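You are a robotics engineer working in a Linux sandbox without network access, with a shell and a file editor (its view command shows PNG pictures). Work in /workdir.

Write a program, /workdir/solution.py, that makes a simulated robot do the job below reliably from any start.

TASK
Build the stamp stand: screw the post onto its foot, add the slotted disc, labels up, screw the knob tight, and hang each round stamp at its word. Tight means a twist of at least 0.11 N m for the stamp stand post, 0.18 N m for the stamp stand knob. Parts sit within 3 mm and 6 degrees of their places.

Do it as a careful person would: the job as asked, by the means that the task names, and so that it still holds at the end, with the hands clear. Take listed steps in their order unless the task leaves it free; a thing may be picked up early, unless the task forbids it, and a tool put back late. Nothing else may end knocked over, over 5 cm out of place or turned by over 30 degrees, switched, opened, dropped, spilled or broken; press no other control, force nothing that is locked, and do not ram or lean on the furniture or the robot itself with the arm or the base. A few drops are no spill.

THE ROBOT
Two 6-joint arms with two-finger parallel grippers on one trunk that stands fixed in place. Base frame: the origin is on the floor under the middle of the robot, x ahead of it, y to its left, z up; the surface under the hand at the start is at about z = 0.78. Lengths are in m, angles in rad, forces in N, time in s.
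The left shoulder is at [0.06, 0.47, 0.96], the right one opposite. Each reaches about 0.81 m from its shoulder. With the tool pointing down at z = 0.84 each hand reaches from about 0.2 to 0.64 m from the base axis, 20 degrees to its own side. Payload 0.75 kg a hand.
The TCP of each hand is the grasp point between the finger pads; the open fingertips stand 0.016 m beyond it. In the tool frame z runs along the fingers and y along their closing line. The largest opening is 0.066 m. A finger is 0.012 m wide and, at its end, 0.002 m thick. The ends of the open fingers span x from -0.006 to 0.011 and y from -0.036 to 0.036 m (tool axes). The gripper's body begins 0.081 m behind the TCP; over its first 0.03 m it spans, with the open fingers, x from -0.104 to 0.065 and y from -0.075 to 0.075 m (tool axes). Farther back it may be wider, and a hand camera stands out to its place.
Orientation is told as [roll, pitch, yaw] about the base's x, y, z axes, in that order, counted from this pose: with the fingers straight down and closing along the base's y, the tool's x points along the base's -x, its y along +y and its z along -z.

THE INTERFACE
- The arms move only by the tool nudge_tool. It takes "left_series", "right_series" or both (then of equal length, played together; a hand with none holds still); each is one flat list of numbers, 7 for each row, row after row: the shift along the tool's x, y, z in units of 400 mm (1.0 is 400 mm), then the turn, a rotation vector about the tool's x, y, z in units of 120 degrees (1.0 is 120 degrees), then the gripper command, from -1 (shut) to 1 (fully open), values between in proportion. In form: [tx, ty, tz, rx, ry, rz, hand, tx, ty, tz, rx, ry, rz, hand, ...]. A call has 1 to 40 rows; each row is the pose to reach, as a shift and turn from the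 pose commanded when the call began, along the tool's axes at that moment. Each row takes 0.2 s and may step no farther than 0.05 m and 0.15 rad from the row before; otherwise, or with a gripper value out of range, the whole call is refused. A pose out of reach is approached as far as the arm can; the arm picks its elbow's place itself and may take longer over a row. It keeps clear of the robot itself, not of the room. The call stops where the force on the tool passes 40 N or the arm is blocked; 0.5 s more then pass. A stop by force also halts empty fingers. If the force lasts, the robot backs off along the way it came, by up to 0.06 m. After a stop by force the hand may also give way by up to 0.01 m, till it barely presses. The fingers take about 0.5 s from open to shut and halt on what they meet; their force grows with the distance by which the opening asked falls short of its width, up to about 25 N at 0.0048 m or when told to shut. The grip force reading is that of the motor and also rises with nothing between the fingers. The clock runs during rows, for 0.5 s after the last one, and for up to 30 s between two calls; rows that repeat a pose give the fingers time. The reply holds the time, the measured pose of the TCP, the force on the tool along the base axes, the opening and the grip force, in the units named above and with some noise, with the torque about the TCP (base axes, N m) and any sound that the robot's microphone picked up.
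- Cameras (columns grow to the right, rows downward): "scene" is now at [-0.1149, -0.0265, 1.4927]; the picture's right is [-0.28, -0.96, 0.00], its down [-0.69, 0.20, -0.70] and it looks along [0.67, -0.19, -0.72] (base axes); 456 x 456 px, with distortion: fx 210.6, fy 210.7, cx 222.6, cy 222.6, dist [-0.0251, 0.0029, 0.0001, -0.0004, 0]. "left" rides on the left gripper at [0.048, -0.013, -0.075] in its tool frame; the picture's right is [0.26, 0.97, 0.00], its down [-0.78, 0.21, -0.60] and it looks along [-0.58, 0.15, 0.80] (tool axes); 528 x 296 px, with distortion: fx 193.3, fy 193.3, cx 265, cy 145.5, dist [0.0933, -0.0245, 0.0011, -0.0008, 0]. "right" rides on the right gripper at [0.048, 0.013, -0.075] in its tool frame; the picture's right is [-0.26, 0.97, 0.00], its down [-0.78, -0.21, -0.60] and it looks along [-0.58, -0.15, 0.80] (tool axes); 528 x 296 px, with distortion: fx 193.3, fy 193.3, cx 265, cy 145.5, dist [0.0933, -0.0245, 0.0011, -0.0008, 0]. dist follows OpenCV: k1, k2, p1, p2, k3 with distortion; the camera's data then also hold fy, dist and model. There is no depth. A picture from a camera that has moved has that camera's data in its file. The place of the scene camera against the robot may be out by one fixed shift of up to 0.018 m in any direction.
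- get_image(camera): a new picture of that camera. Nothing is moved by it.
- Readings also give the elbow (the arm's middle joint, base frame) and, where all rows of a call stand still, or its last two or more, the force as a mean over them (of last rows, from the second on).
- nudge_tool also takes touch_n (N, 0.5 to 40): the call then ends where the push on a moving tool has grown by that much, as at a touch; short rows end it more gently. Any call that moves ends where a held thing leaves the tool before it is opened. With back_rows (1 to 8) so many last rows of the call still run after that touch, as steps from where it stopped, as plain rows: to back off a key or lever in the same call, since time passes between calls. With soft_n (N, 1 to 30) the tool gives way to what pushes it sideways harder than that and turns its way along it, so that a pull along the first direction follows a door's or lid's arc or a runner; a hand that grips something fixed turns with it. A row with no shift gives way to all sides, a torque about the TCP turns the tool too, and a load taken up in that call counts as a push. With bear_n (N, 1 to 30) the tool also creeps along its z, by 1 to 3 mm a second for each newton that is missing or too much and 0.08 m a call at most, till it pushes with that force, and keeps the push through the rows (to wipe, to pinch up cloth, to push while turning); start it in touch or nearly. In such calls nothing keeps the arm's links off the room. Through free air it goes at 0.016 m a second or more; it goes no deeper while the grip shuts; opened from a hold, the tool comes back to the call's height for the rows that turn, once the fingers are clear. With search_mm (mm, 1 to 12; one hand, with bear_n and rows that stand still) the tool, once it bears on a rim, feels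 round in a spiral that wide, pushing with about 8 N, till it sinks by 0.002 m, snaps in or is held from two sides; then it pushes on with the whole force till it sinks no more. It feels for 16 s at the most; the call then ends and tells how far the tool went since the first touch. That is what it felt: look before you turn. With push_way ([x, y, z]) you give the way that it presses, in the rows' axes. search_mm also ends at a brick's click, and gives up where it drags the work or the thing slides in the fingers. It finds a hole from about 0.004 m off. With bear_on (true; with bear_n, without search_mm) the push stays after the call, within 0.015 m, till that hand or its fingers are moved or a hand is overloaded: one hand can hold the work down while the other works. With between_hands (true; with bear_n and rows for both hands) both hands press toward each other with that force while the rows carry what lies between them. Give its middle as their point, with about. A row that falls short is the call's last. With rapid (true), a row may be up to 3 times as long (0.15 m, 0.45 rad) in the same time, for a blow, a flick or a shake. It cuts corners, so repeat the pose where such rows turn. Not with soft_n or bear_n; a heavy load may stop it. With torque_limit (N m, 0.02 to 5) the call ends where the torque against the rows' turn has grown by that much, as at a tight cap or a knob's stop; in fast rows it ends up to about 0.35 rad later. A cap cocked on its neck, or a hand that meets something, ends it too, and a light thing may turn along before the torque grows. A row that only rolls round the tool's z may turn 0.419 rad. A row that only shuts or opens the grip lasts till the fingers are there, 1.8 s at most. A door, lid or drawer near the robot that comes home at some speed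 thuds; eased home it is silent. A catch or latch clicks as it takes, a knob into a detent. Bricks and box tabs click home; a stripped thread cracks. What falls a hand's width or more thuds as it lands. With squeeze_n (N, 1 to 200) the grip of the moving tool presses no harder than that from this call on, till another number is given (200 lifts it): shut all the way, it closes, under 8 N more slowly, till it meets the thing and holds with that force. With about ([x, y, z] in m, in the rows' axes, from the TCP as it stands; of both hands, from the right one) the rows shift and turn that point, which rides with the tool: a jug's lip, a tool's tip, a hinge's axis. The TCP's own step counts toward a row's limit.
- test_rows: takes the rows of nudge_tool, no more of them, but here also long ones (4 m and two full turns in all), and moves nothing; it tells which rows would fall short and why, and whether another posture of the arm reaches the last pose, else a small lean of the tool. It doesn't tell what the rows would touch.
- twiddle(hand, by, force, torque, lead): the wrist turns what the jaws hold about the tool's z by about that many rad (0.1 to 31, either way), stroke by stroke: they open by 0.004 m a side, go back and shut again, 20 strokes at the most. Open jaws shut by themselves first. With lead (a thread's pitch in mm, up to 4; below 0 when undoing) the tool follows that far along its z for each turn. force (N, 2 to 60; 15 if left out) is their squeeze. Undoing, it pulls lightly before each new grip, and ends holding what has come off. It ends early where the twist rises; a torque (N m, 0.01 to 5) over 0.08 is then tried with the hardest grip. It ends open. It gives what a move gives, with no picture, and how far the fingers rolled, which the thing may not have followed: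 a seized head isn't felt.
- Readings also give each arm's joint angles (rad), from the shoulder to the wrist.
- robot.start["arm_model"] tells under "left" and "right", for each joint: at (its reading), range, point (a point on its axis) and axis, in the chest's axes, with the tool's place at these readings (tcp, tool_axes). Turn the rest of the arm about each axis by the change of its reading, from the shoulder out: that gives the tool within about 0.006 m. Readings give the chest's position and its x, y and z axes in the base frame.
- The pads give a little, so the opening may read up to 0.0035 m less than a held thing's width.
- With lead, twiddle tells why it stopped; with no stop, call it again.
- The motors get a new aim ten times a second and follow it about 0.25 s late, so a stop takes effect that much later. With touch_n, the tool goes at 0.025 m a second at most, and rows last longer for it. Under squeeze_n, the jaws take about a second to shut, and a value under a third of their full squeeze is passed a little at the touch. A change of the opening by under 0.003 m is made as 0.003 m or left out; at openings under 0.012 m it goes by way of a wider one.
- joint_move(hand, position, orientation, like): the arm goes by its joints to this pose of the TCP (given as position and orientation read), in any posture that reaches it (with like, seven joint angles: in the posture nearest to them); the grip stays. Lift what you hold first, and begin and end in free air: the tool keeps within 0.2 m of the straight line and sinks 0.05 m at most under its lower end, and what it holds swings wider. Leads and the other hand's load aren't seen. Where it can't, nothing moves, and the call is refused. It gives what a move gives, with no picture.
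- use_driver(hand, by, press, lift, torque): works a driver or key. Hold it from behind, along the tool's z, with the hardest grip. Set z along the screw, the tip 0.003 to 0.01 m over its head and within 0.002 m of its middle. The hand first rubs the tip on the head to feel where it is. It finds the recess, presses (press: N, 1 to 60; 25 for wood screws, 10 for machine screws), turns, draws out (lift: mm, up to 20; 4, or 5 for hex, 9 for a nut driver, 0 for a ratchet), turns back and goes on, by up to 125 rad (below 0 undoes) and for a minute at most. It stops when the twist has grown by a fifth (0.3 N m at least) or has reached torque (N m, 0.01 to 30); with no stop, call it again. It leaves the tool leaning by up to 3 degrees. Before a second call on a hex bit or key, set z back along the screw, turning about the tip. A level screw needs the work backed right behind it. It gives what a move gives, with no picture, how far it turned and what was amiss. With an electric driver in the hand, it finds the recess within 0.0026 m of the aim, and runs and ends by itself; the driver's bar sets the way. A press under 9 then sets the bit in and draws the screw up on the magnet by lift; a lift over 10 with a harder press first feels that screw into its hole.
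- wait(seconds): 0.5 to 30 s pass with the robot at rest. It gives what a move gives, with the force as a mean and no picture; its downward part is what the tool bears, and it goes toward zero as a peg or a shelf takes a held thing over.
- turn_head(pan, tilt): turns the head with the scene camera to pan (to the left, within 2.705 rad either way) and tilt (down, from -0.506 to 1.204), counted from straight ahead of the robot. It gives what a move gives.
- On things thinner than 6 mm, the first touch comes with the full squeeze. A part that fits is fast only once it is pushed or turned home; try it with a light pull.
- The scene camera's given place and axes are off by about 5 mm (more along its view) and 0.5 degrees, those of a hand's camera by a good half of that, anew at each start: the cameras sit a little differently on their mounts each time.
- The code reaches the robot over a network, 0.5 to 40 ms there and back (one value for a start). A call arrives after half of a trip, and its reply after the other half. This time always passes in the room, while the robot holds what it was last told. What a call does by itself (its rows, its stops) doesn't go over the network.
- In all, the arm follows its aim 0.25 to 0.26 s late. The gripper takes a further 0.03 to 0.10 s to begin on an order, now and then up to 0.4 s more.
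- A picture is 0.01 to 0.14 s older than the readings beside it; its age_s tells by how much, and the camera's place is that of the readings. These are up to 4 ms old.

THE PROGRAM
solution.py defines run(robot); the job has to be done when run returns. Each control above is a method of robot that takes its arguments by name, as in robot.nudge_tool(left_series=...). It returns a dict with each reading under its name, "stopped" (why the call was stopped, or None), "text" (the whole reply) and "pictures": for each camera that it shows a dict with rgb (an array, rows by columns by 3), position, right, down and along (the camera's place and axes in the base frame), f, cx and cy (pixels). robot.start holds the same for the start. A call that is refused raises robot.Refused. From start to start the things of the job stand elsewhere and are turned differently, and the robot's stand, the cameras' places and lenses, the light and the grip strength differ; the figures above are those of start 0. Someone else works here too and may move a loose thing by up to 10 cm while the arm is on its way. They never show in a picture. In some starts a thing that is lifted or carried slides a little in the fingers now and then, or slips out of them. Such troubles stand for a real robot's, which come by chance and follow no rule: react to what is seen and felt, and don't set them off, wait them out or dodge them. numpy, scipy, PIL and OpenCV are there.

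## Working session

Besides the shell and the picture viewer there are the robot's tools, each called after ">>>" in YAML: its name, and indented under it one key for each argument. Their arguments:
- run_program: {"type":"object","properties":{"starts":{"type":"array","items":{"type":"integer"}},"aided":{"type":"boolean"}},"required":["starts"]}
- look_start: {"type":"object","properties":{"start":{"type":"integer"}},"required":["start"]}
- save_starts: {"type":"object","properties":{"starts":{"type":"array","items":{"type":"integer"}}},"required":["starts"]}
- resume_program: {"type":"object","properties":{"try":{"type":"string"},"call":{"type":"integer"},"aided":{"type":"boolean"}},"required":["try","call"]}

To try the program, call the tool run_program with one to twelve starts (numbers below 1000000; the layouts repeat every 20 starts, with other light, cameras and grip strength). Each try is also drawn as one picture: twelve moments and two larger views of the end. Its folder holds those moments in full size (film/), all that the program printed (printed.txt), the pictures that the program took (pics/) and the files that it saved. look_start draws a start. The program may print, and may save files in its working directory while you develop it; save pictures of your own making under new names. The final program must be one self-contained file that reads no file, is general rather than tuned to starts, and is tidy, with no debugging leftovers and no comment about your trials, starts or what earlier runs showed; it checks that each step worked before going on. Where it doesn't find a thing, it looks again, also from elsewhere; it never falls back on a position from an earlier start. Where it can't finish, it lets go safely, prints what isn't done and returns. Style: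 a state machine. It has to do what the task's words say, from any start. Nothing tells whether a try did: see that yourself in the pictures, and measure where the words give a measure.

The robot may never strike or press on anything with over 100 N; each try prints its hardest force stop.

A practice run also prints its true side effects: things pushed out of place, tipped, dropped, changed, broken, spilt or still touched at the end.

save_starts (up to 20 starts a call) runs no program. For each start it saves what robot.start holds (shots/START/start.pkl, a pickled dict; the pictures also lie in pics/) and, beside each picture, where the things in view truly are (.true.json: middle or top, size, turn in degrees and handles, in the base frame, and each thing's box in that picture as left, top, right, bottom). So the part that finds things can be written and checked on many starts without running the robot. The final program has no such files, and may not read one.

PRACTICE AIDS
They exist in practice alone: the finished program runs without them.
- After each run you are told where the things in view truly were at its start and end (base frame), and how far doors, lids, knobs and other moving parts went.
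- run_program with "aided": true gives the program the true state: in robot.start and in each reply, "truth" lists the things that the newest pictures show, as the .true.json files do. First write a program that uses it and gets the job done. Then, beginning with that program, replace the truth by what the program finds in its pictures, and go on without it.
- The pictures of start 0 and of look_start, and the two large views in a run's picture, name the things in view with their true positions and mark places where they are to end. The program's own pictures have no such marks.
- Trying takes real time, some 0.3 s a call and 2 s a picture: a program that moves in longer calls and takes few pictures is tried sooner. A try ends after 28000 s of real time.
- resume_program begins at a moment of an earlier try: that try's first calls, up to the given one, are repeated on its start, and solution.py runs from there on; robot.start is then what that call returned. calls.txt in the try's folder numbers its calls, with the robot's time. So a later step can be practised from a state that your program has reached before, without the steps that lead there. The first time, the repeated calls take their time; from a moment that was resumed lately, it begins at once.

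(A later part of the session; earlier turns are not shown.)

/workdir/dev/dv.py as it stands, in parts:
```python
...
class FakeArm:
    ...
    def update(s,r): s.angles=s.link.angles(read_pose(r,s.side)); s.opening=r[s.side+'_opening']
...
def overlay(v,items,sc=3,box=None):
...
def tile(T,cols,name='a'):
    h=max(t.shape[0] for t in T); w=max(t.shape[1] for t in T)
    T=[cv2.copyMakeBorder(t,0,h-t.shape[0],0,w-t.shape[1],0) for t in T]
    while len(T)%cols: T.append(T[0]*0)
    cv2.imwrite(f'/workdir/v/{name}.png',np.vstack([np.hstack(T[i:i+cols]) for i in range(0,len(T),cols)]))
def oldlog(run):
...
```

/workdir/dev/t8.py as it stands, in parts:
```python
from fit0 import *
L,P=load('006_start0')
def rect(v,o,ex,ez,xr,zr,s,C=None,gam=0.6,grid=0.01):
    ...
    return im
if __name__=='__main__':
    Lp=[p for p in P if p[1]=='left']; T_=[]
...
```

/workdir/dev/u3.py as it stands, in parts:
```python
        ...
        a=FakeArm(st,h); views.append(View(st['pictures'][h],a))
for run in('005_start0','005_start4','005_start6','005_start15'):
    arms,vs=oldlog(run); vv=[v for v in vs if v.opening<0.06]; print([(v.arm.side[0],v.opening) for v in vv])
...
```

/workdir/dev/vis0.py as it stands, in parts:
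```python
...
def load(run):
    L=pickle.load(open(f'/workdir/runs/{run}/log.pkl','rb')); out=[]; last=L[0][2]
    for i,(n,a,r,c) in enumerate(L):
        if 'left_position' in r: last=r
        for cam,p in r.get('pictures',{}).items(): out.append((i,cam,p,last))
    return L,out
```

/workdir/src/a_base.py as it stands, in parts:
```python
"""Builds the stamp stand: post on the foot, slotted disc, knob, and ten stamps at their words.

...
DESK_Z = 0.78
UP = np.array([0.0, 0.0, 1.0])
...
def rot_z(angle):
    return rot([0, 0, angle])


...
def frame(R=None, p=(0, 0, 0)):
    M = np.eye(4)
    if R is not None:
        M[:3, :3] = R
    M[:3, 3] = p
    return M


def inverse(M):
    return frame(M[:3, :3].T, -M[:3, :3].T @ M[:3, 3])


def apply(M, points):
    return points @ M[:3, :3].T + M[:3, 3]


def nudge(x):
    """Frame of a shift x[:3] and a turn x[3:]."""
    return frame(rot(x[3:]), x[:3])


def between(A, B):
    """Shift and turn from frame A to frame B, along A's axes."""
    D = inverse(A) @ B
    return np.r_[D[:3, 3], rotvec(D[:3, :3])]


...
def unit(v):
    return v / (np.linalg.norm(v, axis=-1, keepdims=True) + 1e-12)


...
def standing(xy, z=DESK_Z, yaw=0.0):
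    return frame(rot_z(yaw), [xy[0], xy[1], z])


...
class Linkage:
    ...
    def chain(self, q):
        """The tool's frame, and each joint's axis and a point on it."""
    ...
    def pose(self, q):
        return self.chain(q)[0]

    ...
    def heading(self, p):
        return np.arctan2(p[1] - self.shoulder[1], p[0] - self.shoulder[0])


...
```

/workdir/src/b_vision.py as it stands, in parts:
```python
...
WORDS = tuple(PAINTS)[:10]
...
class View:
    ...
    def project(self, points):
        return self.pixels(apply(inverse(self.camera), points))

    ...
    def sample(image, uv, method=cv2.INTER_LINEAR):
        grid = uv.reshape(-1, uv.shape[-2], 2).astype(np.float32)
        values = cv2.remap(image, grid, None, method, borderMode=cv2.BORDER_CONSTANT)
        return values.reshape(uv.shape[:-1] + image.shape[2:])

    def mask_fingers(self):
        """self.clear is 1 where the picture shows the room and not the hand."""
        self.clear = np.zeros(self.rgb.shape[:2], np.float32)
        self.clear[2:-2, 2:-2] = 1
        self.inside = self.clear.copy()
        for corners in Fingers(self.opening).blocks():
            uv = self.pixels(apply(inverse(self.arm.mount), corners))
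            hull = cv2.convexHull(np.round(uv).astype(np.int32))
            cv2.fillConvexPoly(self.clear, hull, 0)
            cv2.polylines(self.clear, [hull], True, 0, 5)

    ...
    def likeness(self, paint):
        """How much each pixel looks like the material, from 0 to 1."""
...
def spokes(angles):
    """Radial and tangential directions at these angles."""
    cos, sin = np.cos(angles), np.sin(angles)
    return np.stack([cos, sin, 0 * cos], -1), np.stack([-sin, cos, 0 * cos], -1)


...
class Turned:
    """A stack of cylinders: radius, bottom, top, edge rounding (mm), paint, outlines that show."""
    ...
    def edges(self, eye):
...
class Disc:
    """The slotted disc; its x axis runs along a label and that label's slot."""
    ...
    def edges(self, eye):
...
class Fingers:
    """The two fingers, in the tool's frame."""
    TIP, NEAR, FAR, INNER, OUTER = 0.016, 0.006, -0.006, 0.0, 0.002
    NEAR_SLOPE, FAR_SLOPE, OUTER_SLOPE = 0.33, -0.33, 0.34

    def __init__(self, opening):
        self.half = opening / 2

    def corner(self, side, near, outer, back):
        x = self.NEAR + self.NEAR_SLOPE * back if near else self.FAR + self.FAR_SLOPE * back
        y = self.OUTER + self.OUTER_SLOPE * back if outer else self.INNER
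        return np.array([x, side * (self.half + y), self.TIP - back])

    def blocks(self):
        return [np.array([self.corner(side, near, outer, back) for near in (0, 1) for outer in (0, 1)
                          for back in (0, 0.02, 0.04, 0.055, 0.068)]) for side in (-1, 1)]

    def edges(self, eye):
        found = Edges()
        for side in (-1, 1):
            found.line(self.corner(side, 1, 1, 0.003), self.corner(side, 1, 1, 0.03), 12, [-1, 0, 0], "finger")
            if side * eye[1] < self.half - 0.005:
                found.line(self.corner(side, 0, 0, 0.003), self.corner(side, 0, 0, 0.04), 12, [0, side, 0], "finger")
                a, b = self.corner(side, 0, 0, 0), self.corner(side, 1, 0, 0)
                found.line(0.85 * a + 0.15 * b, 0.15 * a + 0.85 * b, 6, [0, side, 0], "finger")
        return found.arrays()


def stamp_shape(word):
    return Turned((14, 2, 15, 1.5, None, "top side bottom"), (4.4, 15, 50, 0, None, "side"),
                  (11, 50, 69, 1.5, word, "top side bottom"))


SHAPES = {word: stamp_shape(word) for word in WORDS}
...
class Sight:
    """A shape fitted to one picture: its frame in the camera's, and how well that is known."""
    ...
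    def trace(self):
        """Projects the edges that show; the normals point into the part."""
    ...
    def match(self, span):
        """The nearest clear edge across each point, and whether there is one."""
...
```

```bash
cd /workdir; python3 - <<'E'
s=open('src/b_vision.py').read()
s=s.replace('''    TIP, NEAR, FAR, INNER, OUTER = 0.016, 0.006, -0.006, 0.0, 0.002
    NEAR_SLOPE, FAR_SLOPE, OUTER_SLOPE = 0.33, -0.33, 0.34
''','''    TIP = 0.016
''').replace('''        x = self.NEAR + self.NEAR_SLOPE * back if near else self.FAR + self.FAR_SLOPE * back
        y = self.OUTER + self.OUTER_SLOPE * back if outer else self.INNER
''','''        x = 0.0083 + 0.2 * back if near else -0.0015 - 0.357 * back
        y = 0.002 + 0.438 * back if outer else 0.099 * back
''').replace("self.corner(side, 1, 1, 0.03), 12","self.corner(side, 1, 1, 0.036), 12").replace("self.corner(side, 0, 0, 0.04), 12","self.corner(side, 0, 0, 0.036), 12")
s=s.replace("        self.inside = self.clear.copy()\n","        self.inside = self.clear.copy()\n        self.clear[int(0.8 * self.size[1]):] = 0\n")
open('src/b_vision.py','w').write(s)
E
cat > src/c_find.py <<'E'
from b_vision import *  # BUILD
# ---------------------------------------------------------------- calibration

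ROUGH = [0.015, 0.015, 0.012, 0.05, 0.05, 0.1]       # spreads of a standing part, arm not calibrated
UPRIGHT = [0.006, 0.006, 0.0004, 0.003, 0.003, 0.1]  # the same, arm calibrated


class Calibration:
    """Joint offsets and camera mounts that make all sights of standing parts agree."""
    ARM_SPREAD = np.array([0.03] * 6 + [0.004] * 3 + [0.005] * 3)
    PART_SPREAD = np.array([1, 1, 1e-4, 1e-4, 1e-4, 1])

    def __init__(self, arms):
        self.arms = arms
        self.places = {}
        self.records = []

    def add(self, key, sight):
        """key names a part that has not moved between its sights; None stands for the fingers."""
        if key is not None and key not in self.places:
            place = sight.place
            self.places[key] = standing(place[:2, 3], yaw=np.arctan2(place[1, 0], place[0, 0]))
        slack = 0.0005 if key is None else 0.0002 + 0.0015 * np.linalg.norm(sight.pose[:3, 3])
        soften = np.linalg.inv(np.eye(6) + sight.weight * np.array([slack] * 3 + [0.002] * 3) ** 2)
        weight = soften @ sight.weight
        values, vectors = np.linalg.eigh((weight + weight.T) / 2)
        scale = np.sqrt(np.maximum(values, 0) + 1.0)
        self.records.append((key, sight, scale[:, None] * vectors.T, vectors.T @ soften @ sight.pull / scale))

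    def forget_parts(self):
        self.places = {}
        self.records = [record for record in self.records if record[0] is None]

    def solve(self):
        first = {key: 12 * len(self.arms) + 6 * k for k, key in enumerate(self.places)}
        prior = 1 / np.r_[np.tile(self.ARM_SPREAD, len(self.arms)), np.tile(self.PART_SPREAD, len(first))] ** 2
        for tolerance in (1000, 200, 40, 12, 12, 12):
            state = np.zeros(len(prior))
            for k, arm in enumerate(self.arms):
                state[12 * k:12 * k + 12] = np.r_[arm.offsets, between(arm.given_mount, arm.mount)]
            H, g = np.diag(prior), prior * state
            for key, sight, scale, rest in self.records:
                misfit, J = self.linearise(key, sight)
                columns = 12 * self.arms.index(sight.view.arm) + np.arange(12)
                if key is not None:
                    J, columns = np.hstack([J, np.eye(6)]), np.r_[columns, first[key] + np.arange(6)]
                error, J = scale @ misfit + rest, scale @ J
                w = 1 / (1 + error @ error / tolerance)
                H[np.ix_(columns, columns)] += w * J.T @ J
                g[columns] += w * J.T @ error
            step = -np.linalg.solve(H, g)
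            for k, arm in enumerate(self.arms):
                arm.offsets = arm.offsets + step[12 * k:12 * k + 6]
                arm.mount = arm.mount @ nudge(step[12 * k + 6:12 * k + 12])
            for key, k in first.items():
                self.places[key] = self.places[key] @ nudge(step[k:k + 6] * [1, 1, 0, 0, 0, 1])

    def misfit_of(self, key, sight, predicted):
        if key is not None and isinstance(sight.shape, Turned):
            predicted = predicted @ frame(rot_z(-between(sight.pose, predicted)[5]))
        return between(sight.pose, predicted)

    def linearise(self, key, sight):
        """How far the predicted frame lies from the fitted one, and its slope by the arm's unknowns."""
        arm = sight.view.arm
        tool, axes, points = arm.linkage.chain(sight.view.angles + arm.offsets)
        camera = tool @ arm.mount
        place = tool if key is None else self.places[key]
        turns = np.vstack([axes * (key is not None), np.zeros((3, 3)), camera[:3, :3].T])
        shifts = np.cross(turns, place[:3, 3] - np.vstack([points, np.tile(camera[:3, 3], (6, 1))]))
        shifts[6:9] = camera[:3, :3].T
        J = -np.hstack([shifts @ place[:3, :3], turns @ place[:3, :3]]).T
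        return between(sight.pose, inverse(camera) @ place), J


# ---------------------------------------------------------------- finding parts

class Plan:
    """A level grid over the desk, onto which pictures are laid out."""
    CELL = 0.002

    def __init__(self, low=(0.16, -0.74), high=(0.66, 0.36)):
        self.low = np.array(low)
        x, y = (np.arange(a, b, self.CELL) for a, b in zip(low, high))
        self.xy = np.stack(np.meshgrid(x, y, indexing="ij"), -1)
        self.laid = {}

    def cell(self, xy):
        return tuple(np.clip(np.round((xy - self.low) / self.CELL).astype(int), 0, np.array(self.xy.shape[:2]) - 1))

    def lay(self, view, paint, z):
        """The paint's likeness at this height, and where the view shows that place from above."""
        if (view, z) not in self.laid:
            eye = view.camera[:3, 3]
            uv = view.project(np.dstack([self.xy, np.full(self.xy.shape[:2], z)])).astype(np.float32)
            steep = np.linalg.norm(self.xy - eye[:2], axis=2) < 1.15 * (eye[2] - z)
            self.laid[view, z] = uv, view.sample(view.clear, uv) * steep
        uv, shown = self.laid[view, z]
        return view.sample(view.likeness(paint), uv) * shown, shown

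    def ring(self, image, inner, outer):
        reach = int(np.ceil(outer / self.CELL))
        radius = np.hypot(*np.mgrid[-reach:reach + 1, -reach:reach + 1]) * self.CELL
        kernel = ((radius >= inner) & (radius <= outer)).astype(np.float32)
        return cv2.filter2D(image, -1, kernel / kernel.sum(), borderType=cv2.BORDER_CONSTANT)

    def patches(self, view, paint, z, radius):
        """How much each place looks like a round patch of the paint, and whether it shows."""
        like, shown = self.lay(view, paint, z)
        bands = ((0.25 * radius, 0.92 * radius), (1.1 * radius + 0.002, 1.2 * radius + 0.005))
        cover = [self.ring(shown, *band) for band in bands]
        inside, around = (self.ring(like, *band) / np.maximum(share, 0.3) for band, share in zip(bands, cover))
        shows = (cover[0] > (0.6 if radius > 0.03 else 0.9)) & (cover[1] > 0.4)
        return np.maximum(inside - around, 0) * shows, shows

    def near(self, xy, radius):
        return np.linalg.norm(self.xy - xy, axis=2) < radius


# The round face by which each part is found: its paint, height and radius.
FACES = {word: (word, 0.069, 0.011) for word in WORDS}
FACES.update(foot=("black", 0.01, 0.056), post=("steel", 0.087, 0.01), knob=("black", 0.018, 0.015),
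             disc=("plate", 0.004, 0.084))


def slot_angle(view, place):
    """The turn of a disc lying about at this place, up to the slots' spacing."""
    angles = np.arange(180) * np.pi / 90
    points = np.linspace(0.03, 0.078, 13)[:, None, None] * spokes(angles)[0] + UP * Disc.PLATE
    uv = view.project(points + place[:3, 3])
    plate, shown = view.sample(view.likeness("plate"), uv), view.sample(view.clear, uv)
    gaps = (np.average(plate, weights=shown + 1e-9) - plate) * shown
    return np.angle((gaps * np.exp(10j * angles)).sum()) / 10


def sight_of(view, name, place, spread, reach=0.005):
    """Fits a part that is expected within reach (m) of this place."""
    guess = inverse(view.camera) @ place
    pixels = view.focal[0] * reach / max(np.linalg.norm(guess[:3, 3] + guess[:3, 2] * SHAPES[name].height), 0.05)
    return Sight(view, SHAPES[name], guess, spread, np.clip(pixels, 2, 14))


def find(name, views, plan, taken=(), slack=0.004, base=DESK_Z):
    """The best place for a standing part: its merit (0 to 1), its place and its sights.

    taken lists circles (middle, radius) where it is not; slack is how far the views may disagree."""
    paint, height, radius = FACES[name]
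    maps = [plan.patches(view, paint, base + height, radius) for view in views]
    size = 2 * int(slack / plan.CELL) + 1
    votes = sum(cv2.blur(cv2.dilate(score, np.ones((size, size))), (size, size)) * shows for score, shows in maps)
    votes = votes / (sum(shows * 1.0 for _, shows in maps) + 0.5)
    for middle, extent in taken:
        votes[plan.near(middle, extent)] = 0
    best = (0.0, None, [])
    for _ in range(4):
        peak = np.unravel_index(votes.argmax(), votes.shape)
        if votes[peak] < max(0.1, 0.5 * best[0]):
            break
        around = plan.near(plan.xy[peak], 1.5 * slack + 0.002)
        merits, sights = [], []
        for view, (score, shows) in zip(views, maps):
            if shows[peak]:
                cell = np.unravel_index((score * around).argmax(), score.shape)
                place = standing(plan.xy[cell], base)
                if name == "disc":
                    place = standing(plan.xy[cell], base, slot_angle(view, place))
                sight = None
                if score[cell] > 0.1:
                    sight = sight_of(view, name, place, ROUGH if slack > 0.01 else UPRIGHT, 0.004 + radius / 12)
                merits.append(sight.support * min(1.0, 0.3 + score[cell]) if sight else 0.0)
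                if sight and sight.support > 0.4:
                    sights.append(sight)
        merit = sum(merits) / (len(merits) + 0.3)
        if sights and merit > best[0]:
            middle = np.median([sight.place[:2, 3] for sight in sights], axis=0)
            lead = max(sights, key=lambda sight: sight.support * sight.count).place
            best = (merit, standing(middle, base, np.arctan2(lead[1, 0], lead[0, 0])), sights)
        votes[plan.near(plan.xy[peak], radius + slack + 0.01)] = 0
    return best
E
cat > dev/u4.py <<'E'
from dv import *
from c_find import *
import time
run=sys.argv[1]
arms,vs=oldlog(run)
for a in arms.values(): a.linkage=a.link; a.given_mount=a.mount0
truth={}
for v in vs[:3]+vs[-8:]:
    for t in (v.truth or []): truth[t['name'].replace('stamp stand ','').replace(' stamp','').replace('slotted ','')]=t['centre']
cal=Calibration(list(arms.values()))
t0=time.time()
for h,a in arms.items():
    for v in [v for v in vs if v.arm is a and v.opening>.06][:8:2]:
        S=Sight(v,Fingers(v.opening),inverse(a.mount),[.004]*3+[.005]*3,reach=20); print(h,S.support,between(inverse(a.mount),S.pose)*1000)
        if S.support>.4: cal.add(None,S)
cal.solve()
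for v in vs: v.mask_fingers()
V=[v for v in vs if v.opening>.06]
V=[v for v in V if v.arm.side=='right'][::3]+[v for v in V if v.arm.side=='left'][1::2]
print(len(V),time.time()-t0)
for slack in(0.025,0.004):
    plan=Plan(); taken=[]; cal.forget_parts(); allS={}
    for name in ('disc','foot')+WORDS+('post','knob'):
        if slack>.01 and name in('final','credit','post','knob'): continue
        m,p,S=find(name,V,plan,taken,slack)
        if p is None: print(name,'none'); continue
        print(name,round(m,2),p[:2,3]*1000,(p[:2,3]-truth.get(name,[0,0])[:2])*1000,len(S),np.array([s.support for s in S]))
        taken.append((p[:2,3],SHAPES[name].radius+0.012)); allS[name]=S
        cal.places[name]=p
        for s in S:
            if name=='disc':
                k=round(between(s.place,p)[5]/(np.pi/5)); s=Sight(s.view,s.shape,s.pose@frame(rot_z(k*np.pi/5)),ROUGH,2)
            cal.add(name,s)
    cal.solve()
    for a in arms.values(): print(a.side,a.offsets*1000,between(a.given_mount,a.mount)*1000)
    chi={}
    for key,s,sc,rest in cal.records: e=sc@cal.linearise(key,s)[0]+rest; chi.setdefault(key,[]).append(int(e@e))
    print(chi,time.time()-t0)
pickle.dump({h:(a.offsets,a.mount) for h,a in arms.items()}|{'places':cal.places},open(f'cal_{run}.pkl','wb'))
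E
cd dev; python3 u4.py 005_start4
```

```text
left 1.0 [-2.09 -3.82 -0.68  1.96 -1.99  2.56]
left 0.95320415 [-2.11 -3.84 -0.6   1.31 -1.08  2.09]
left 0.97918415 [-2.12 -3.82 -0.6   2.57 -1.13  2.61]
left 0.94443804 [-2.11 -3.85 -0.54  0.25 -0.69  1.28]
right 0.9846867 [ 1.37 -3.22  4.42 -2.04 -0.25  1.56]
right 0.8996056 [ 1.38 -3.23  4.52 -2.21 -0.37  1.41]
right 0.95371455 [ 1.25 -3.29  5.29 -2.9  -0.53  1.88]
right 0.41187912 [ 0.47 -3.26  0.59  3.33 -0.36 -2.63]
15 0.12588047981262207
disc 0.83 [ 459.65 -518.59] [-3.35 -5.59] 3 [0.89 0.92 0.93]
foot 0.63 [ 438.15 -202.16] [ 1.15 -6.16] 4 [0.51 0.75 0.75 0.7 ]
void none
rush 0.46 [ 458.65 -378.87] [-3.35 -6.87] 2 [0.78 0.42]
due 0.7 [556.62  16.8 ] [ 5.62 -9.2 ] 3 [0.79 0.79 0.73]
posted none
sent 0.58 [498.92 -44.63] [  6.92 -10.63] 1 [0.79]
copy 0.56 [ 525.06 -356.69] [ -3.94 -11.69] 2 [0.66 0.68]
audit 0.6 [371.77  50.84] [ 1.77 -3.16] 2 [0.64 0.75]
draft 0.57 [ 426.46 -329.97] [-1.54 -3.97] 2 [0.71 0.6 ]
left [-22.06   8.91  -0.05  35.62  15.94   5.7 ] [ 4.08 -1.32 -0.17 -0.94  2.06 -1.12]
right [  8.8    0.64  -1.34  21.42  -6.6  -64.11] [ 3.28  2.86 -3.53 -1.9   2.65 -1.37]
{None: [1, 0, 1, 0, 1, 1, 2, 33], 'disc': [1, 4, 2], 'foot': [404, 67, 31, 14], 'rush': [66, 30], 'due': [3, 4, 42], 'sent': [8], 'copy': [22, 49], 'audit': [7, 15], 'draft': [55, 32]} 6.191162586212158
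disc 0.83 [ 464.25 -506.59] [1.25 6.41] 3 [0.89 0.93 0.93]
foot 0.16 [ 433.62 -189.15] [-3.38  6.85] 1 [0.45]
void none
rush 0.33 [ 461.07 -365.  ] [-0.93  7.  ] 1 [0.54]
due 0.63 [547.51  22.12] [-3.49 -3.88] 3 [0.67 0.75 0.64]
posted none
sent 0.5 [489.09 -33.27] [-2.91  0.73] 2 [0.72 0.42]
copy 0.47 [ 526.77 -337.64] [-2.23  7.36] 2 [0.53 0.6 ]
audit 0.59 [362.93  56.26] [-7.07  2.26] 2 [0.64 0.72]
draft 0.49 [ 426.33 -320.25] [-1.67  5.75] 2 [0.55 0.59]
final 0.63 [422.17 -31.18] [-2.83  0.82] 2 [0.71 0.73]
credit 0.6 [426.29  14.92] [-0.71 -4.08] 4 [0.56 0.8  0.68 0.65]
post 0.49 [513.39  72.54] [-4.61 -5.46] 2 [0.53 0.59]
knob 0.78 [454.96  96.18] [-4.04 -4.82] 6 [0.73 0.76 0.93 0.95 0.78 0.75]
left [ -8.23  13.93 -17.85  29.6   34.66  34.2 ] [ 3.76 -1.2  -0.    0.39  5.85 -0.12]
right [ -4.86   0.57  -2.62  24.39  -6.85 -68.46] [ 3.36  2.81 -3.51 -2.27  1.34 -1.68]
{None: [0, 0, 0, 0, 0, 0, 2, 33], 'disc': [1, 1, 0], 'foot': [4], 'rush': [2], 'due': [6, 3, 1], 'sent': [19, 10], 'copy': [9, 8], 'audit': [3, 20], 'draft': [7, 6], 'final': [1, 1], 'credit': [2, 9, 5, 2], 'post': [4, 0], 'knob': [6, 11, 2, 4, 4, 9]} 14.49902892112732
```

```bash
cd /workdir/dev; cat > u5.py <<'E'
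from dv import *
from c_find import *
def short(n): return n.replace('stamp stand ','').replace(' stamp','').replace('slotted ','')
def calibrated(runs,start):
    arms=None;V=[]
    for run in runs:
        a,vs=oldlog(run)
        if arms is None: arms=a
        for v in vs: v.arm=arms[v.arm.side]; v.run=run
        V+=[v for v in vs if v.arm.side=='right']
    a=arms['right']; a.linkage=a.link; a.given_mount=a.mount0; cal=Calibration([a])
    for v in [v for v in V if v.opening>.06][:8:2]:
        S=Sight(v,Fingers(v.opening),inverse(a.mount),[.004]*3+[.005]*3,reach=20)
        if S.support>.7: cal.add(None,S)
    cal.solve()
    for v in V: v.mask_fingers()
    m,p,S=find('disc',V[:24],Plan(),(),.025); cal.places['disc']=p
    for s in S:
        k=round(between(s.place,p)[5]/(np.pi/5)); cal.add('disc',Sight(s.view,s.shape,s.pose@frame(rot_z(k*np.pi/5)),ROUGH,2))
    cal.solve(); p=cal.places['disc']; cal.forget_parts(); cal.places['disc']=p
    for v in V:
        s=sight_of(v,'disc',p,ROUGH,.005)
        if s.support>.7 and s.count>60: cal.add('disc',s)
    cal.solve()
    truth={}
    for c in('scene','left','right'):
        for t in json.load(open(f'/workdir/shots/{start}/pics/000_{c}.true.json'))['things']: truth[short(t['name'])]=np.array(t['centre'][:2])
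    # turn about the waist so that the disc is where it truly is
    d=a.link.heading(truth['disc'])-a.link.heading(cal.places['disc'][:2,3]); a.offsets[0]+=d
    print(runs,len(cal.records),a.offsets*1000,np.linalg.norm(truth['disc']-[.06,-.47])-np.linalg.norm(cal.places['disc'][:2,3]-[.06,-.47]))
    return V,truth
if __name__=='__main__':
    D=[calibrated(['005_start0','006_start0'],0),calibrated(['005_start4'],4),calibrated(['005_start6'],6),calibrated(['005_start15'],15)]
    for V,t in D:
        for v in V: v.maps={}
    pickle.dump(D,open('D.pkl','wb'))
    T=[]
    for name in('foot','posted','copy','draft'):
        L=[]
        for V,t in D[:2]:
            for v in V:
                s=sight_of(v,name,standing(t[name]),[.001,.001,.0003,.002,.002,.1],.002)
                if s.count and s.shown>.8: L.append((np.linalg.norm(s.pose[:3,3]),s))
        L.sort(key=lambda x:x[0]); print(name,[(int(d*1000),round(s.support,2)) for d,s in L][:12])
        for d,s in L[:5 if name=='foot' else 3]:
            c=(s.uv.min(0)+s.uv.max(0))/2; h=(s.uv.max(0)-s.uv.min(0)).max()/2+6
            T.append(cv2.resize(overlay(s.view,[s],4,(*(c-h),*(c+h))),(300,300),interpolation=cv2.INTER_AREA))
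    tile(T,5)
E
rm -f ../v/a.png; python3 u5.py
```

```text
['005_start0', '006_start0'] 21 [ 18.18   8.73  -7.66 -35.9   52.66   6.87] 0.00798030865370708
['005_start4'] 21 [-10.37   1.41  -3.95  24.55  -9.7  -71.1 ] -0.002594635710558846
['005_start6'] 23 [ 10.92   1.49  -5.02 -20.94  -3.83  11.48] -0.0026320934421203424
['005_start15'] 22 [-16.14  -0.38  -3.49  38.36  17.85  10.63] 0.0021009574032593847
foot [(151, np.float32(0.22)), (167, np.float32(0.12)), (176, np.float32(0.17)), (224, np.float32(0.15)), (225, np.float32(0.24)), (232, np.float32(0.2)), (234, np.float32(0.65)), (235, np.float32(0.15)), (239, np.float32(0.44)), (240, np.float32(0.17)), (242, np.float32(0.21)), (246, np.float32(0.15))]
posted [(287, np.float32(0.26)), (311, np.float32(0.7))]
copy [(176, np.float32(0.3)), (194, np.float32(0.3)), (225, np.float32(0.25)), (227, np.float32(0.34)), (279, np.float32(0.61)), (294, np.float32(0.29)), (297, np.float32(0.47)), (303, np.float32(0.58)), (307, np.float32(0.53)), (308, np.float32(0.23)), (316, np.float32(0.25)), (318, np.float32(0.63))]
draft [(258, np.float32(0.32)), (263, np.float32(0.7)), (270, np.float32(0.6)), (278, np.float32(0.26)), (294, np.float32(0.54)), (295, np.float32(0.3)), (299, np.float32(0.38)), (321, np.float32(0.33)), (323, np.float32(0.55)), (326, np.float32(0.29)), (329, np.float32(0.56)), (342, np.float32(0.36))]
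```

View /workdir/v/a.png

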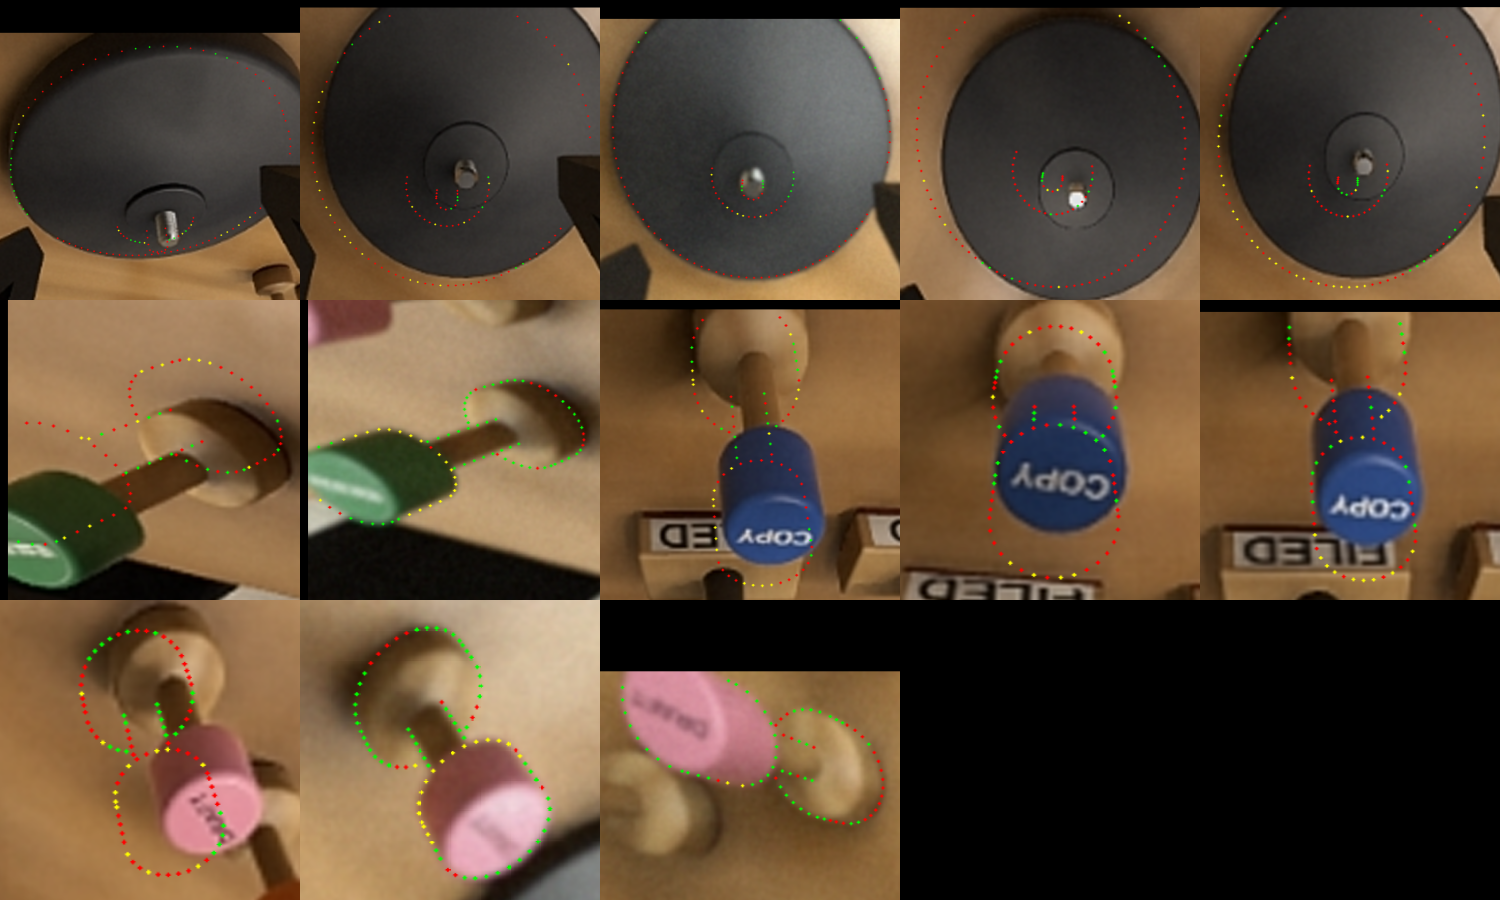

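```bash
cd /workdir/dev; cat > u6.py <<'E'
from u5 import *
from scipy.optimize import least_squares
from scipy.spatial import cKDTree
D=pickle.load(open('D.pkl','rb'))
for w in WORDS:
    h,s,v=PAINTS[w]
    if w not in('rush','final','credit'): PAINTS[w]=(h,s,(0.15,9))
def mk(name,p):
    if name=='stamp': return lambda w: Turned((p[0],p[1],p[2],p[3],None,"top side bottom"),(p[4],p[2],p[5],0,None,"side"),(p[6],p[5],p[7],p[8],w,"top side bottom"))
    if name=='foot': return lambda w: Turned((p[0],0,p[1],p[2],"black","top side bottom"),(p[3],p[1],p[4],0.3,None,"top"),(p[5],p[4],p[6],p[7],None,"top side"))
P={'stamp':np.array([14,2,15,1.5,4.4,50,11,69,1.5]),'foot':np.array([56,11,1.5,16,20,3.9,34,.7])}
def install():
    for w in WORDS: SHAPES[w]=mk('stamp',P['stamp'])(w)
    SHAPES['foot']=mk('foot',P['foot'])(None)
install()
cals=[]
for k,(V,t) in enumerate(D):
    a=V[0].arm; cal=Calibration([a])
    for v in [v for v in V if v.opening>.06][:8:2]:
        S=Sight(v,Fingers(v.opening),inverse(a.mount),[.004]*3+[.005]*3,reach=4)
        if S.support>.7: cal.add(None,S)
    m,p,S=find('disc',V[:24],Plan(),(),.025); cal.pl={n:standing(t[n]) for n in WORDS+(('foot',) if k<2 else ())}; cal.pl['disc']=standing(t['disc'],yaw=np.arctan2(p[1,0],p[0,0])); cals.append(cal)
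for it in range(6):
    obs={'stamp':[],'foot':[]}
    for (V,t),cal in zip(D,cals):
        cal.forget_parts(); cal.places=dict(cal.pl); cal.PART_SPREAD=np.array([1e-5,1e-5,1e-4,1e-4,1e-4,1]) if it<2 else Calibration.PART_SPREAD; S=[]
        for v in V:
            for n,p in cal.pl.items():
                if np.linalg.norm(v.camera[:3,3]-p[:3,3])>.3: continue
                s=sight_of(v,n,p,ROUGH if it<2 else [.002,.002,.002,.006,.006,.1],.01 if it<2 else .003)
                if s.support>.5 and s.shown>.5: cal.add(n,s); S.append((n,s))
        cal.solve(); cal.pl=dict(cal.places); a=cal.arms[0]
        chi={}
        for key,s,sc,rest in cal.records: e=sc@cal.linearise(key,s)[0]+rest; chi.setdefault(key if key not in WORDS else 'stamp',[]).append(e@e)
        print(it,a.offsets*1000,between(a.given_mount,a.mount)*1000,{k:(len(c),round(float(np.median(c)),1)) for k,c in chi.items()})
        if it==5: print({n:(cal.places[n][:2,3]-t[n])*1000 for n in set(n for n,s in S)})
        for n,s in S:
            if n=='disc': continue
            s.pose=inverse(s.view.camera)@cal.places[n]
            if not s.trace(): continue
            tg,st=s.match(3. if it<3 else 2.); obs['foot' if n=='foot' else 'stamp'].append((s,tg[st>.3],s.normals[st>.3],s.points[st>.3]))
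    if it==0: continue
    for name in obs:
        O=sorted(obs[name],key=lambda o:np.linalg.norm(o[0].pose[:3,3]))[:40]
        def res(p):
            sh=mk(name,p)(None); R=[]
            for s,tg,n,pt in O:
                q,al,_,_=sh.edges(inverse(s.pose)[:3,3]); j=cKDTree(q).query(pt)[1]
                uv=s.view.pixels(apply(s.pose,q[j])); tt=unit(s.view.pixels(apply(s.pose,q[j]+1e-4*al[j]))-uv); nn=tt[:,::-1]*[1,-1]; nn*=np.sign((nn*n).sum(1))[:,None]
                R.append(((uv-tg)*nn).sum(1))
            return np.r_[np.concatenate(R),(p-P[name])*1.]
        r=least_squares(res,P[name],loss='cauchy',f_scale=.5,diff_step=1e-4,max_nfev=8); P[name]=r.x; print(name,r.x,np.median(abs(r.fun)))
    install()
T=[]
for name in obs:
    for s,*_ in sorted(obs[name],key=lambda o:np.linalg.norm(o[0].pose[:3,3]))[:5]:
        s=Sight(s.view,SHAPES['foot'] if name=='foot' else mk(name,P[name])(s.shape.pieces[2][4]),s.pose,[.0005]*3+[.002]*3,2)
        c=(s.uv.min(0)+s.uv.max(0))/2; h=(s.uv.max(0)-s.uv.min(0)).max()/2+6
        T.append(cv2.resize(overlay(s.view,[s],4,(*(c-h),*(c+h))),(300,300),interpolation=cv2.INTER_AREA))
tile(T,5)
pickle.dump([(V,c.pl) for (V,t),c in zip(D,cals)],open('D2.pkl','wb'))
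E
rm -f ../v/a.png; time python3 u6.py
```

```text
0 [  2.46  27.02 -32.19 -36.3   57.56   0.86] [-0.    1.62  5.9  -4.36 -1.51  2.58] {None: (4, 3.4), 'disc': (15, 108.0), 'stamp': (32, 34.5), 'foot': (10, 54.8)}
0 [ -7.98  -6.16   8.28  24.38 -14.5  -72.66] [ 3.26  3.05 -3.39 -0.67  1.09 -2.36] {None: (4, 1.0), 'disc': (15, 3.7), 'stamp': (32, 28.4), 'foot': (7, 26.7)}
0 [  9.69  -2.61   3.28 -19.91  -7.27  16.01] [ 0.71 -1.35  1.77  1.09 -0.44  0.12] {None: (4, 1.0), 'disc': (15, 2.6), 'stamp': (29, 10.5)}
0 [-16.1    5.34 -11.01  38.43  19.88  14.8 ] [-0.61  0.07 -9.28  5.76 -0.37  2.82] {None: (4, 0.7), 'disc': (14, 1.3), 'stamp': (31, 15.5)}
1 [  1.12  32.2  -37.46 -32.83  60.29   0.78] [ 0.57  1.66  5.97 -3.6  -2.7   2.21] {None: (4, 5.5), 'disc': (15, 72.3), 'stamp': (37, 39.6), 'foot': (10, 96.0)}
1 [ -8.02  -6.42   8.39  24.19 -14.55 -69.28] [ 3.11  3.19 -3.33 -0.23  2.46 -2.07] {None: (4, 1.4), 'disc': (15, 3.6), 'stamp': (32, 21.3), 'foot': (8, 29.6)}
1 [  9.59  -2.74   3.42 -19.69  -7.58  16.3 ] [ 0.71 -1.34  1.78  1.38 -0.34  0.11] {None: (4, 1.0), 'disc': (15, 2.5), 'stamp': (30, 10.5)}
1 [-16.41   5.23 -10.6   38.69  19.26  14.14] [-0.56 -0.03 -9.29  5.26 -0.49  2.87] {None: (4, 0.8), 'disc': (14, 1.4), 'stamp': (30, 17.7)}
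stamp [13.68  1.38 15.41  0.94  4.33 50.08 10.76 69.18  1.39] 0.9091412627461408
foot [55.41 14.28  2.77 15.56 21.02  3.86 34.49  0.58] 0.8910296635800348
2 [  0.    10.82 -10.96 -37.47  58.55   9.94] [-0.41  0.96  6.09 -5.23 -0.84  2.94] {None: (4, 0.9), 'disc': (15, 4.3), 'stamp': (32, 6.1), 'foot': (10, 12.9)}
2 [ -0.    -2.77   4.77  25.1  -12.63 -69.88] [ 3.49  3.03 -3.6  -1.73 -0.12 -2.54] {None: (4, 0.9), 'disc': (15, 1.9), 'stamp': (32, 5.4), 'foot': (8, 5.3)}
2 [  0.     4.91  -7.16 -20.48  -3.02  14.46] [ 0.52 -1.47  1.79  0.74  0.27  0.29] {None: (4, 0.9), 'disc': (15, 1.5), 'stamp': (30, 6.0)}
2 [ 0.    0.39 -2.72 39.88 16.95 15.73] [-0.52 -0.14 -9.37  4.73 -0.54  2.94] {None: (4, 1.1), 'disc': (14, 1.5), 'stamp': (35, 7.4)}
stamp [13.56  1.32 16.26  0.8   4.18 50.96 10.67 68.87  0.57] 0.425099451149449
foot [55.56 13.66  2.69 14.75 22.17  3.2  41.89 10.19] 0.25845467580717363
3 [ -0.     6.48  -4.91 -37.75  57.6    8.86] [-0.29  0.85  6.12 -6.12 -1.73  2.81] {None: (4, 0.7), 'disc': (15, 5.6), 'stamp': (39, 4.5), 'foot': (10, 4.0)}
3 [ -0.01  -4.76   7.34  24.68 -12.75 -69.66] [ 3.59  2.86 -3.62 -2.48 -0.7  -2.58] {None: (4, 1.0), 'disc': (15, 1.7), 'stamp': (32, 3.8), 'foot': (8, 2.0)}
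3 [  0.     3.9   -5.42 -20.09  -3.32  13.28] [ 0.54 -1.57  1.79 -0.01  0.01  0.32] {None: (4, 1.1), 'disc': (15, 2.0), 'stamp': (31, 4.3)}
3 [ 0.   -4.17  3.9  39.14 15.62 15.69] [-0.64 -0.2  -9.44  3.95 -0.14  3.09] {None: (4, 1.6), 'disc': (14, 2.7), 'stamp': (34, 3.3)}
stamp [13.49  1.29 16.4   0.7   4.16 50.89 10.58 69.33  0.67] 0.39625231255556376
foot [55.62 13.57  2.76 14.72 22.34  3.22 41.68 10.42] 0.21533104038115555
4 [ -0.     5.63  -4.46 -37.51  58.05   8.84] [-0.3   0.87  6.16 -5.95 -1.64  2.82] {None: (4, 0.7), 'disc': (15, 4.9), 'stamp': (38, 3.6), 'foot': (10, 4.6)}
4 [  0.    -4.91   6.99  24.65 -12.55 -69.68] [ 3.62  2.89 -3.58 -2.17 -0.76 -2.62] {None: (4, 1.0), 'disc': (15, 1.2), 'stamp': (32, 3.2), 'foot': (8, 2.0)}
4 [  0.     1.91  -2.76 -19.91  -3.45  13.42] [ 0.61 -1.55  1.81  0.19 -0.46  0.21] {None: (4, 1.0), 'disc': (15, 2.0), 'stamp': (32, 3.7)}
4 [ 0.   -5.14  4.49 39.12 15.79 15.88] [-0.69 -0.17 -9.38  4.19  0.08  3.1 ] {None: (4, 1.4), 'disc': (14, 2.2), 'stamp': (35, 2.9)}
stamp [13.51  1.44 16.42  0.58  4.16 50.98 10.58 69.46  0.65] 0.3842856218747779
foot [55.62 13.69  2.73 14.69 22.73  3.28 41.45 10.35] 0.2130095368138495
5 [  0.     4.94  -3.96 -37.63  58.03   9.43] [-0.29  0.91  6.17 -5.61 -1.63  2.78] {None: (4, 0.6), 'disc': (15, 4.5), 'stamp': (37, 3.5), 'foot': (10, 4.6)}
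{'rush': array([-8.76, -5.92]), 'posted': array([-7.76, -4.72]), 'copy': array([-9.91, -6.66]), 'draft': array([-9.06, -5.69]), 'foot': array([-6.74, -6.49]), 'due': array([-5.02, -7.45]), 'disc': array([-10.97,  -5.15]), 'void': array([-5.22, -7.26]), 'credit': array([-3.52, -6.77]), 'final': array([-4.19, -6.27]), 'sent': array([-4.69, -8.27])}
5 [  0.    -5.72   7.88  24.61 -12.76 -69.39] [ 3.56  2.94 -3.54 -1.94 -0.51 -2.59] {None: (4, 0.9), 'disc': (15, 1.0), 'stamp': (33, 3.0), 'foot': (8, 2.3)}
{'rush': array([-0.45,  3.64]), 'posted': array([-0.77,  2.2 ]), 'copy': array([-2.1,  3.7]), 'draft': array([-0.92,  2.86]), 'foot': array([-1.74,  2.05]), 'due': array([-5.35,  2.52]), 'disc': array([0.07, 4.13]), 'void': array([-2.07, -0.05]), 'credit': array([-2.96, -0.09]), 'final': array([-3.47,  1.07]), 'audit': array([-3.31, -0.48]), 'sent': array([-4.52,  1.61])}
5 [  0.     1.54  -2.44 -20.07  -3.4   13.2 ] [ 0.62 -1.53  1.83  0.16 -0.51  0.21] {None: (4, 0.9), 'disc': (15, 1.7), 'stamp': (31, 3.3)}
{'rush': array([ 1.68, -2.98]), 'posted': array([ 2.48, -1.03]), 'copy': array([ 1.12, -3.49]), 'draft': array([ 1.78, -3.24]), 'due': array([ 3.71, -3.69]), 'disc': array([ 1.73, -3.36]), 'void': array([ 3.51, -3.6 ]), 'credit': array([ 3.6 , -2.37]), 'final': array([ 3.99, -2.55]), 'sent': array([ 3.64, -3.69])}
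5 [ 0.   -5.66  4.77 39.22 15.89 15.81] [-0.67 -0.17 -9.35  4.28  0.01  3.08] {None: (4, 1.4), 'disc': (14, 1.9), 'stamp': (35, 2.6)}
{'due': array([-9.35,  2.75]), 'copy': array([-7.32,  4.3 ]), 'posted': array([-6.25,  3.29]), 'draft': array([-8.09,  4.21]), 'rush': array([-9.33,  4.77]), 'disc': array([-4.65,  4.87]), 'void': array([-8.19,  1.66]), 'credit': array([-9.34,  1.27]), 'final': array([-8.56,  1.01]), 'sent': array([-9.54,  1.33])}
stamp [13.52  1.54 16.53  0.58  4.16 51.08 10.57 69.6   0.68] 0.3767533992845093
foot [55.64 13.88  2.89 14.68 22.86  3.34 41.22 10.2 ] 0.21996122311585553
real	0m42.710s
user	0m46.066s
sys	0m2.072s
```

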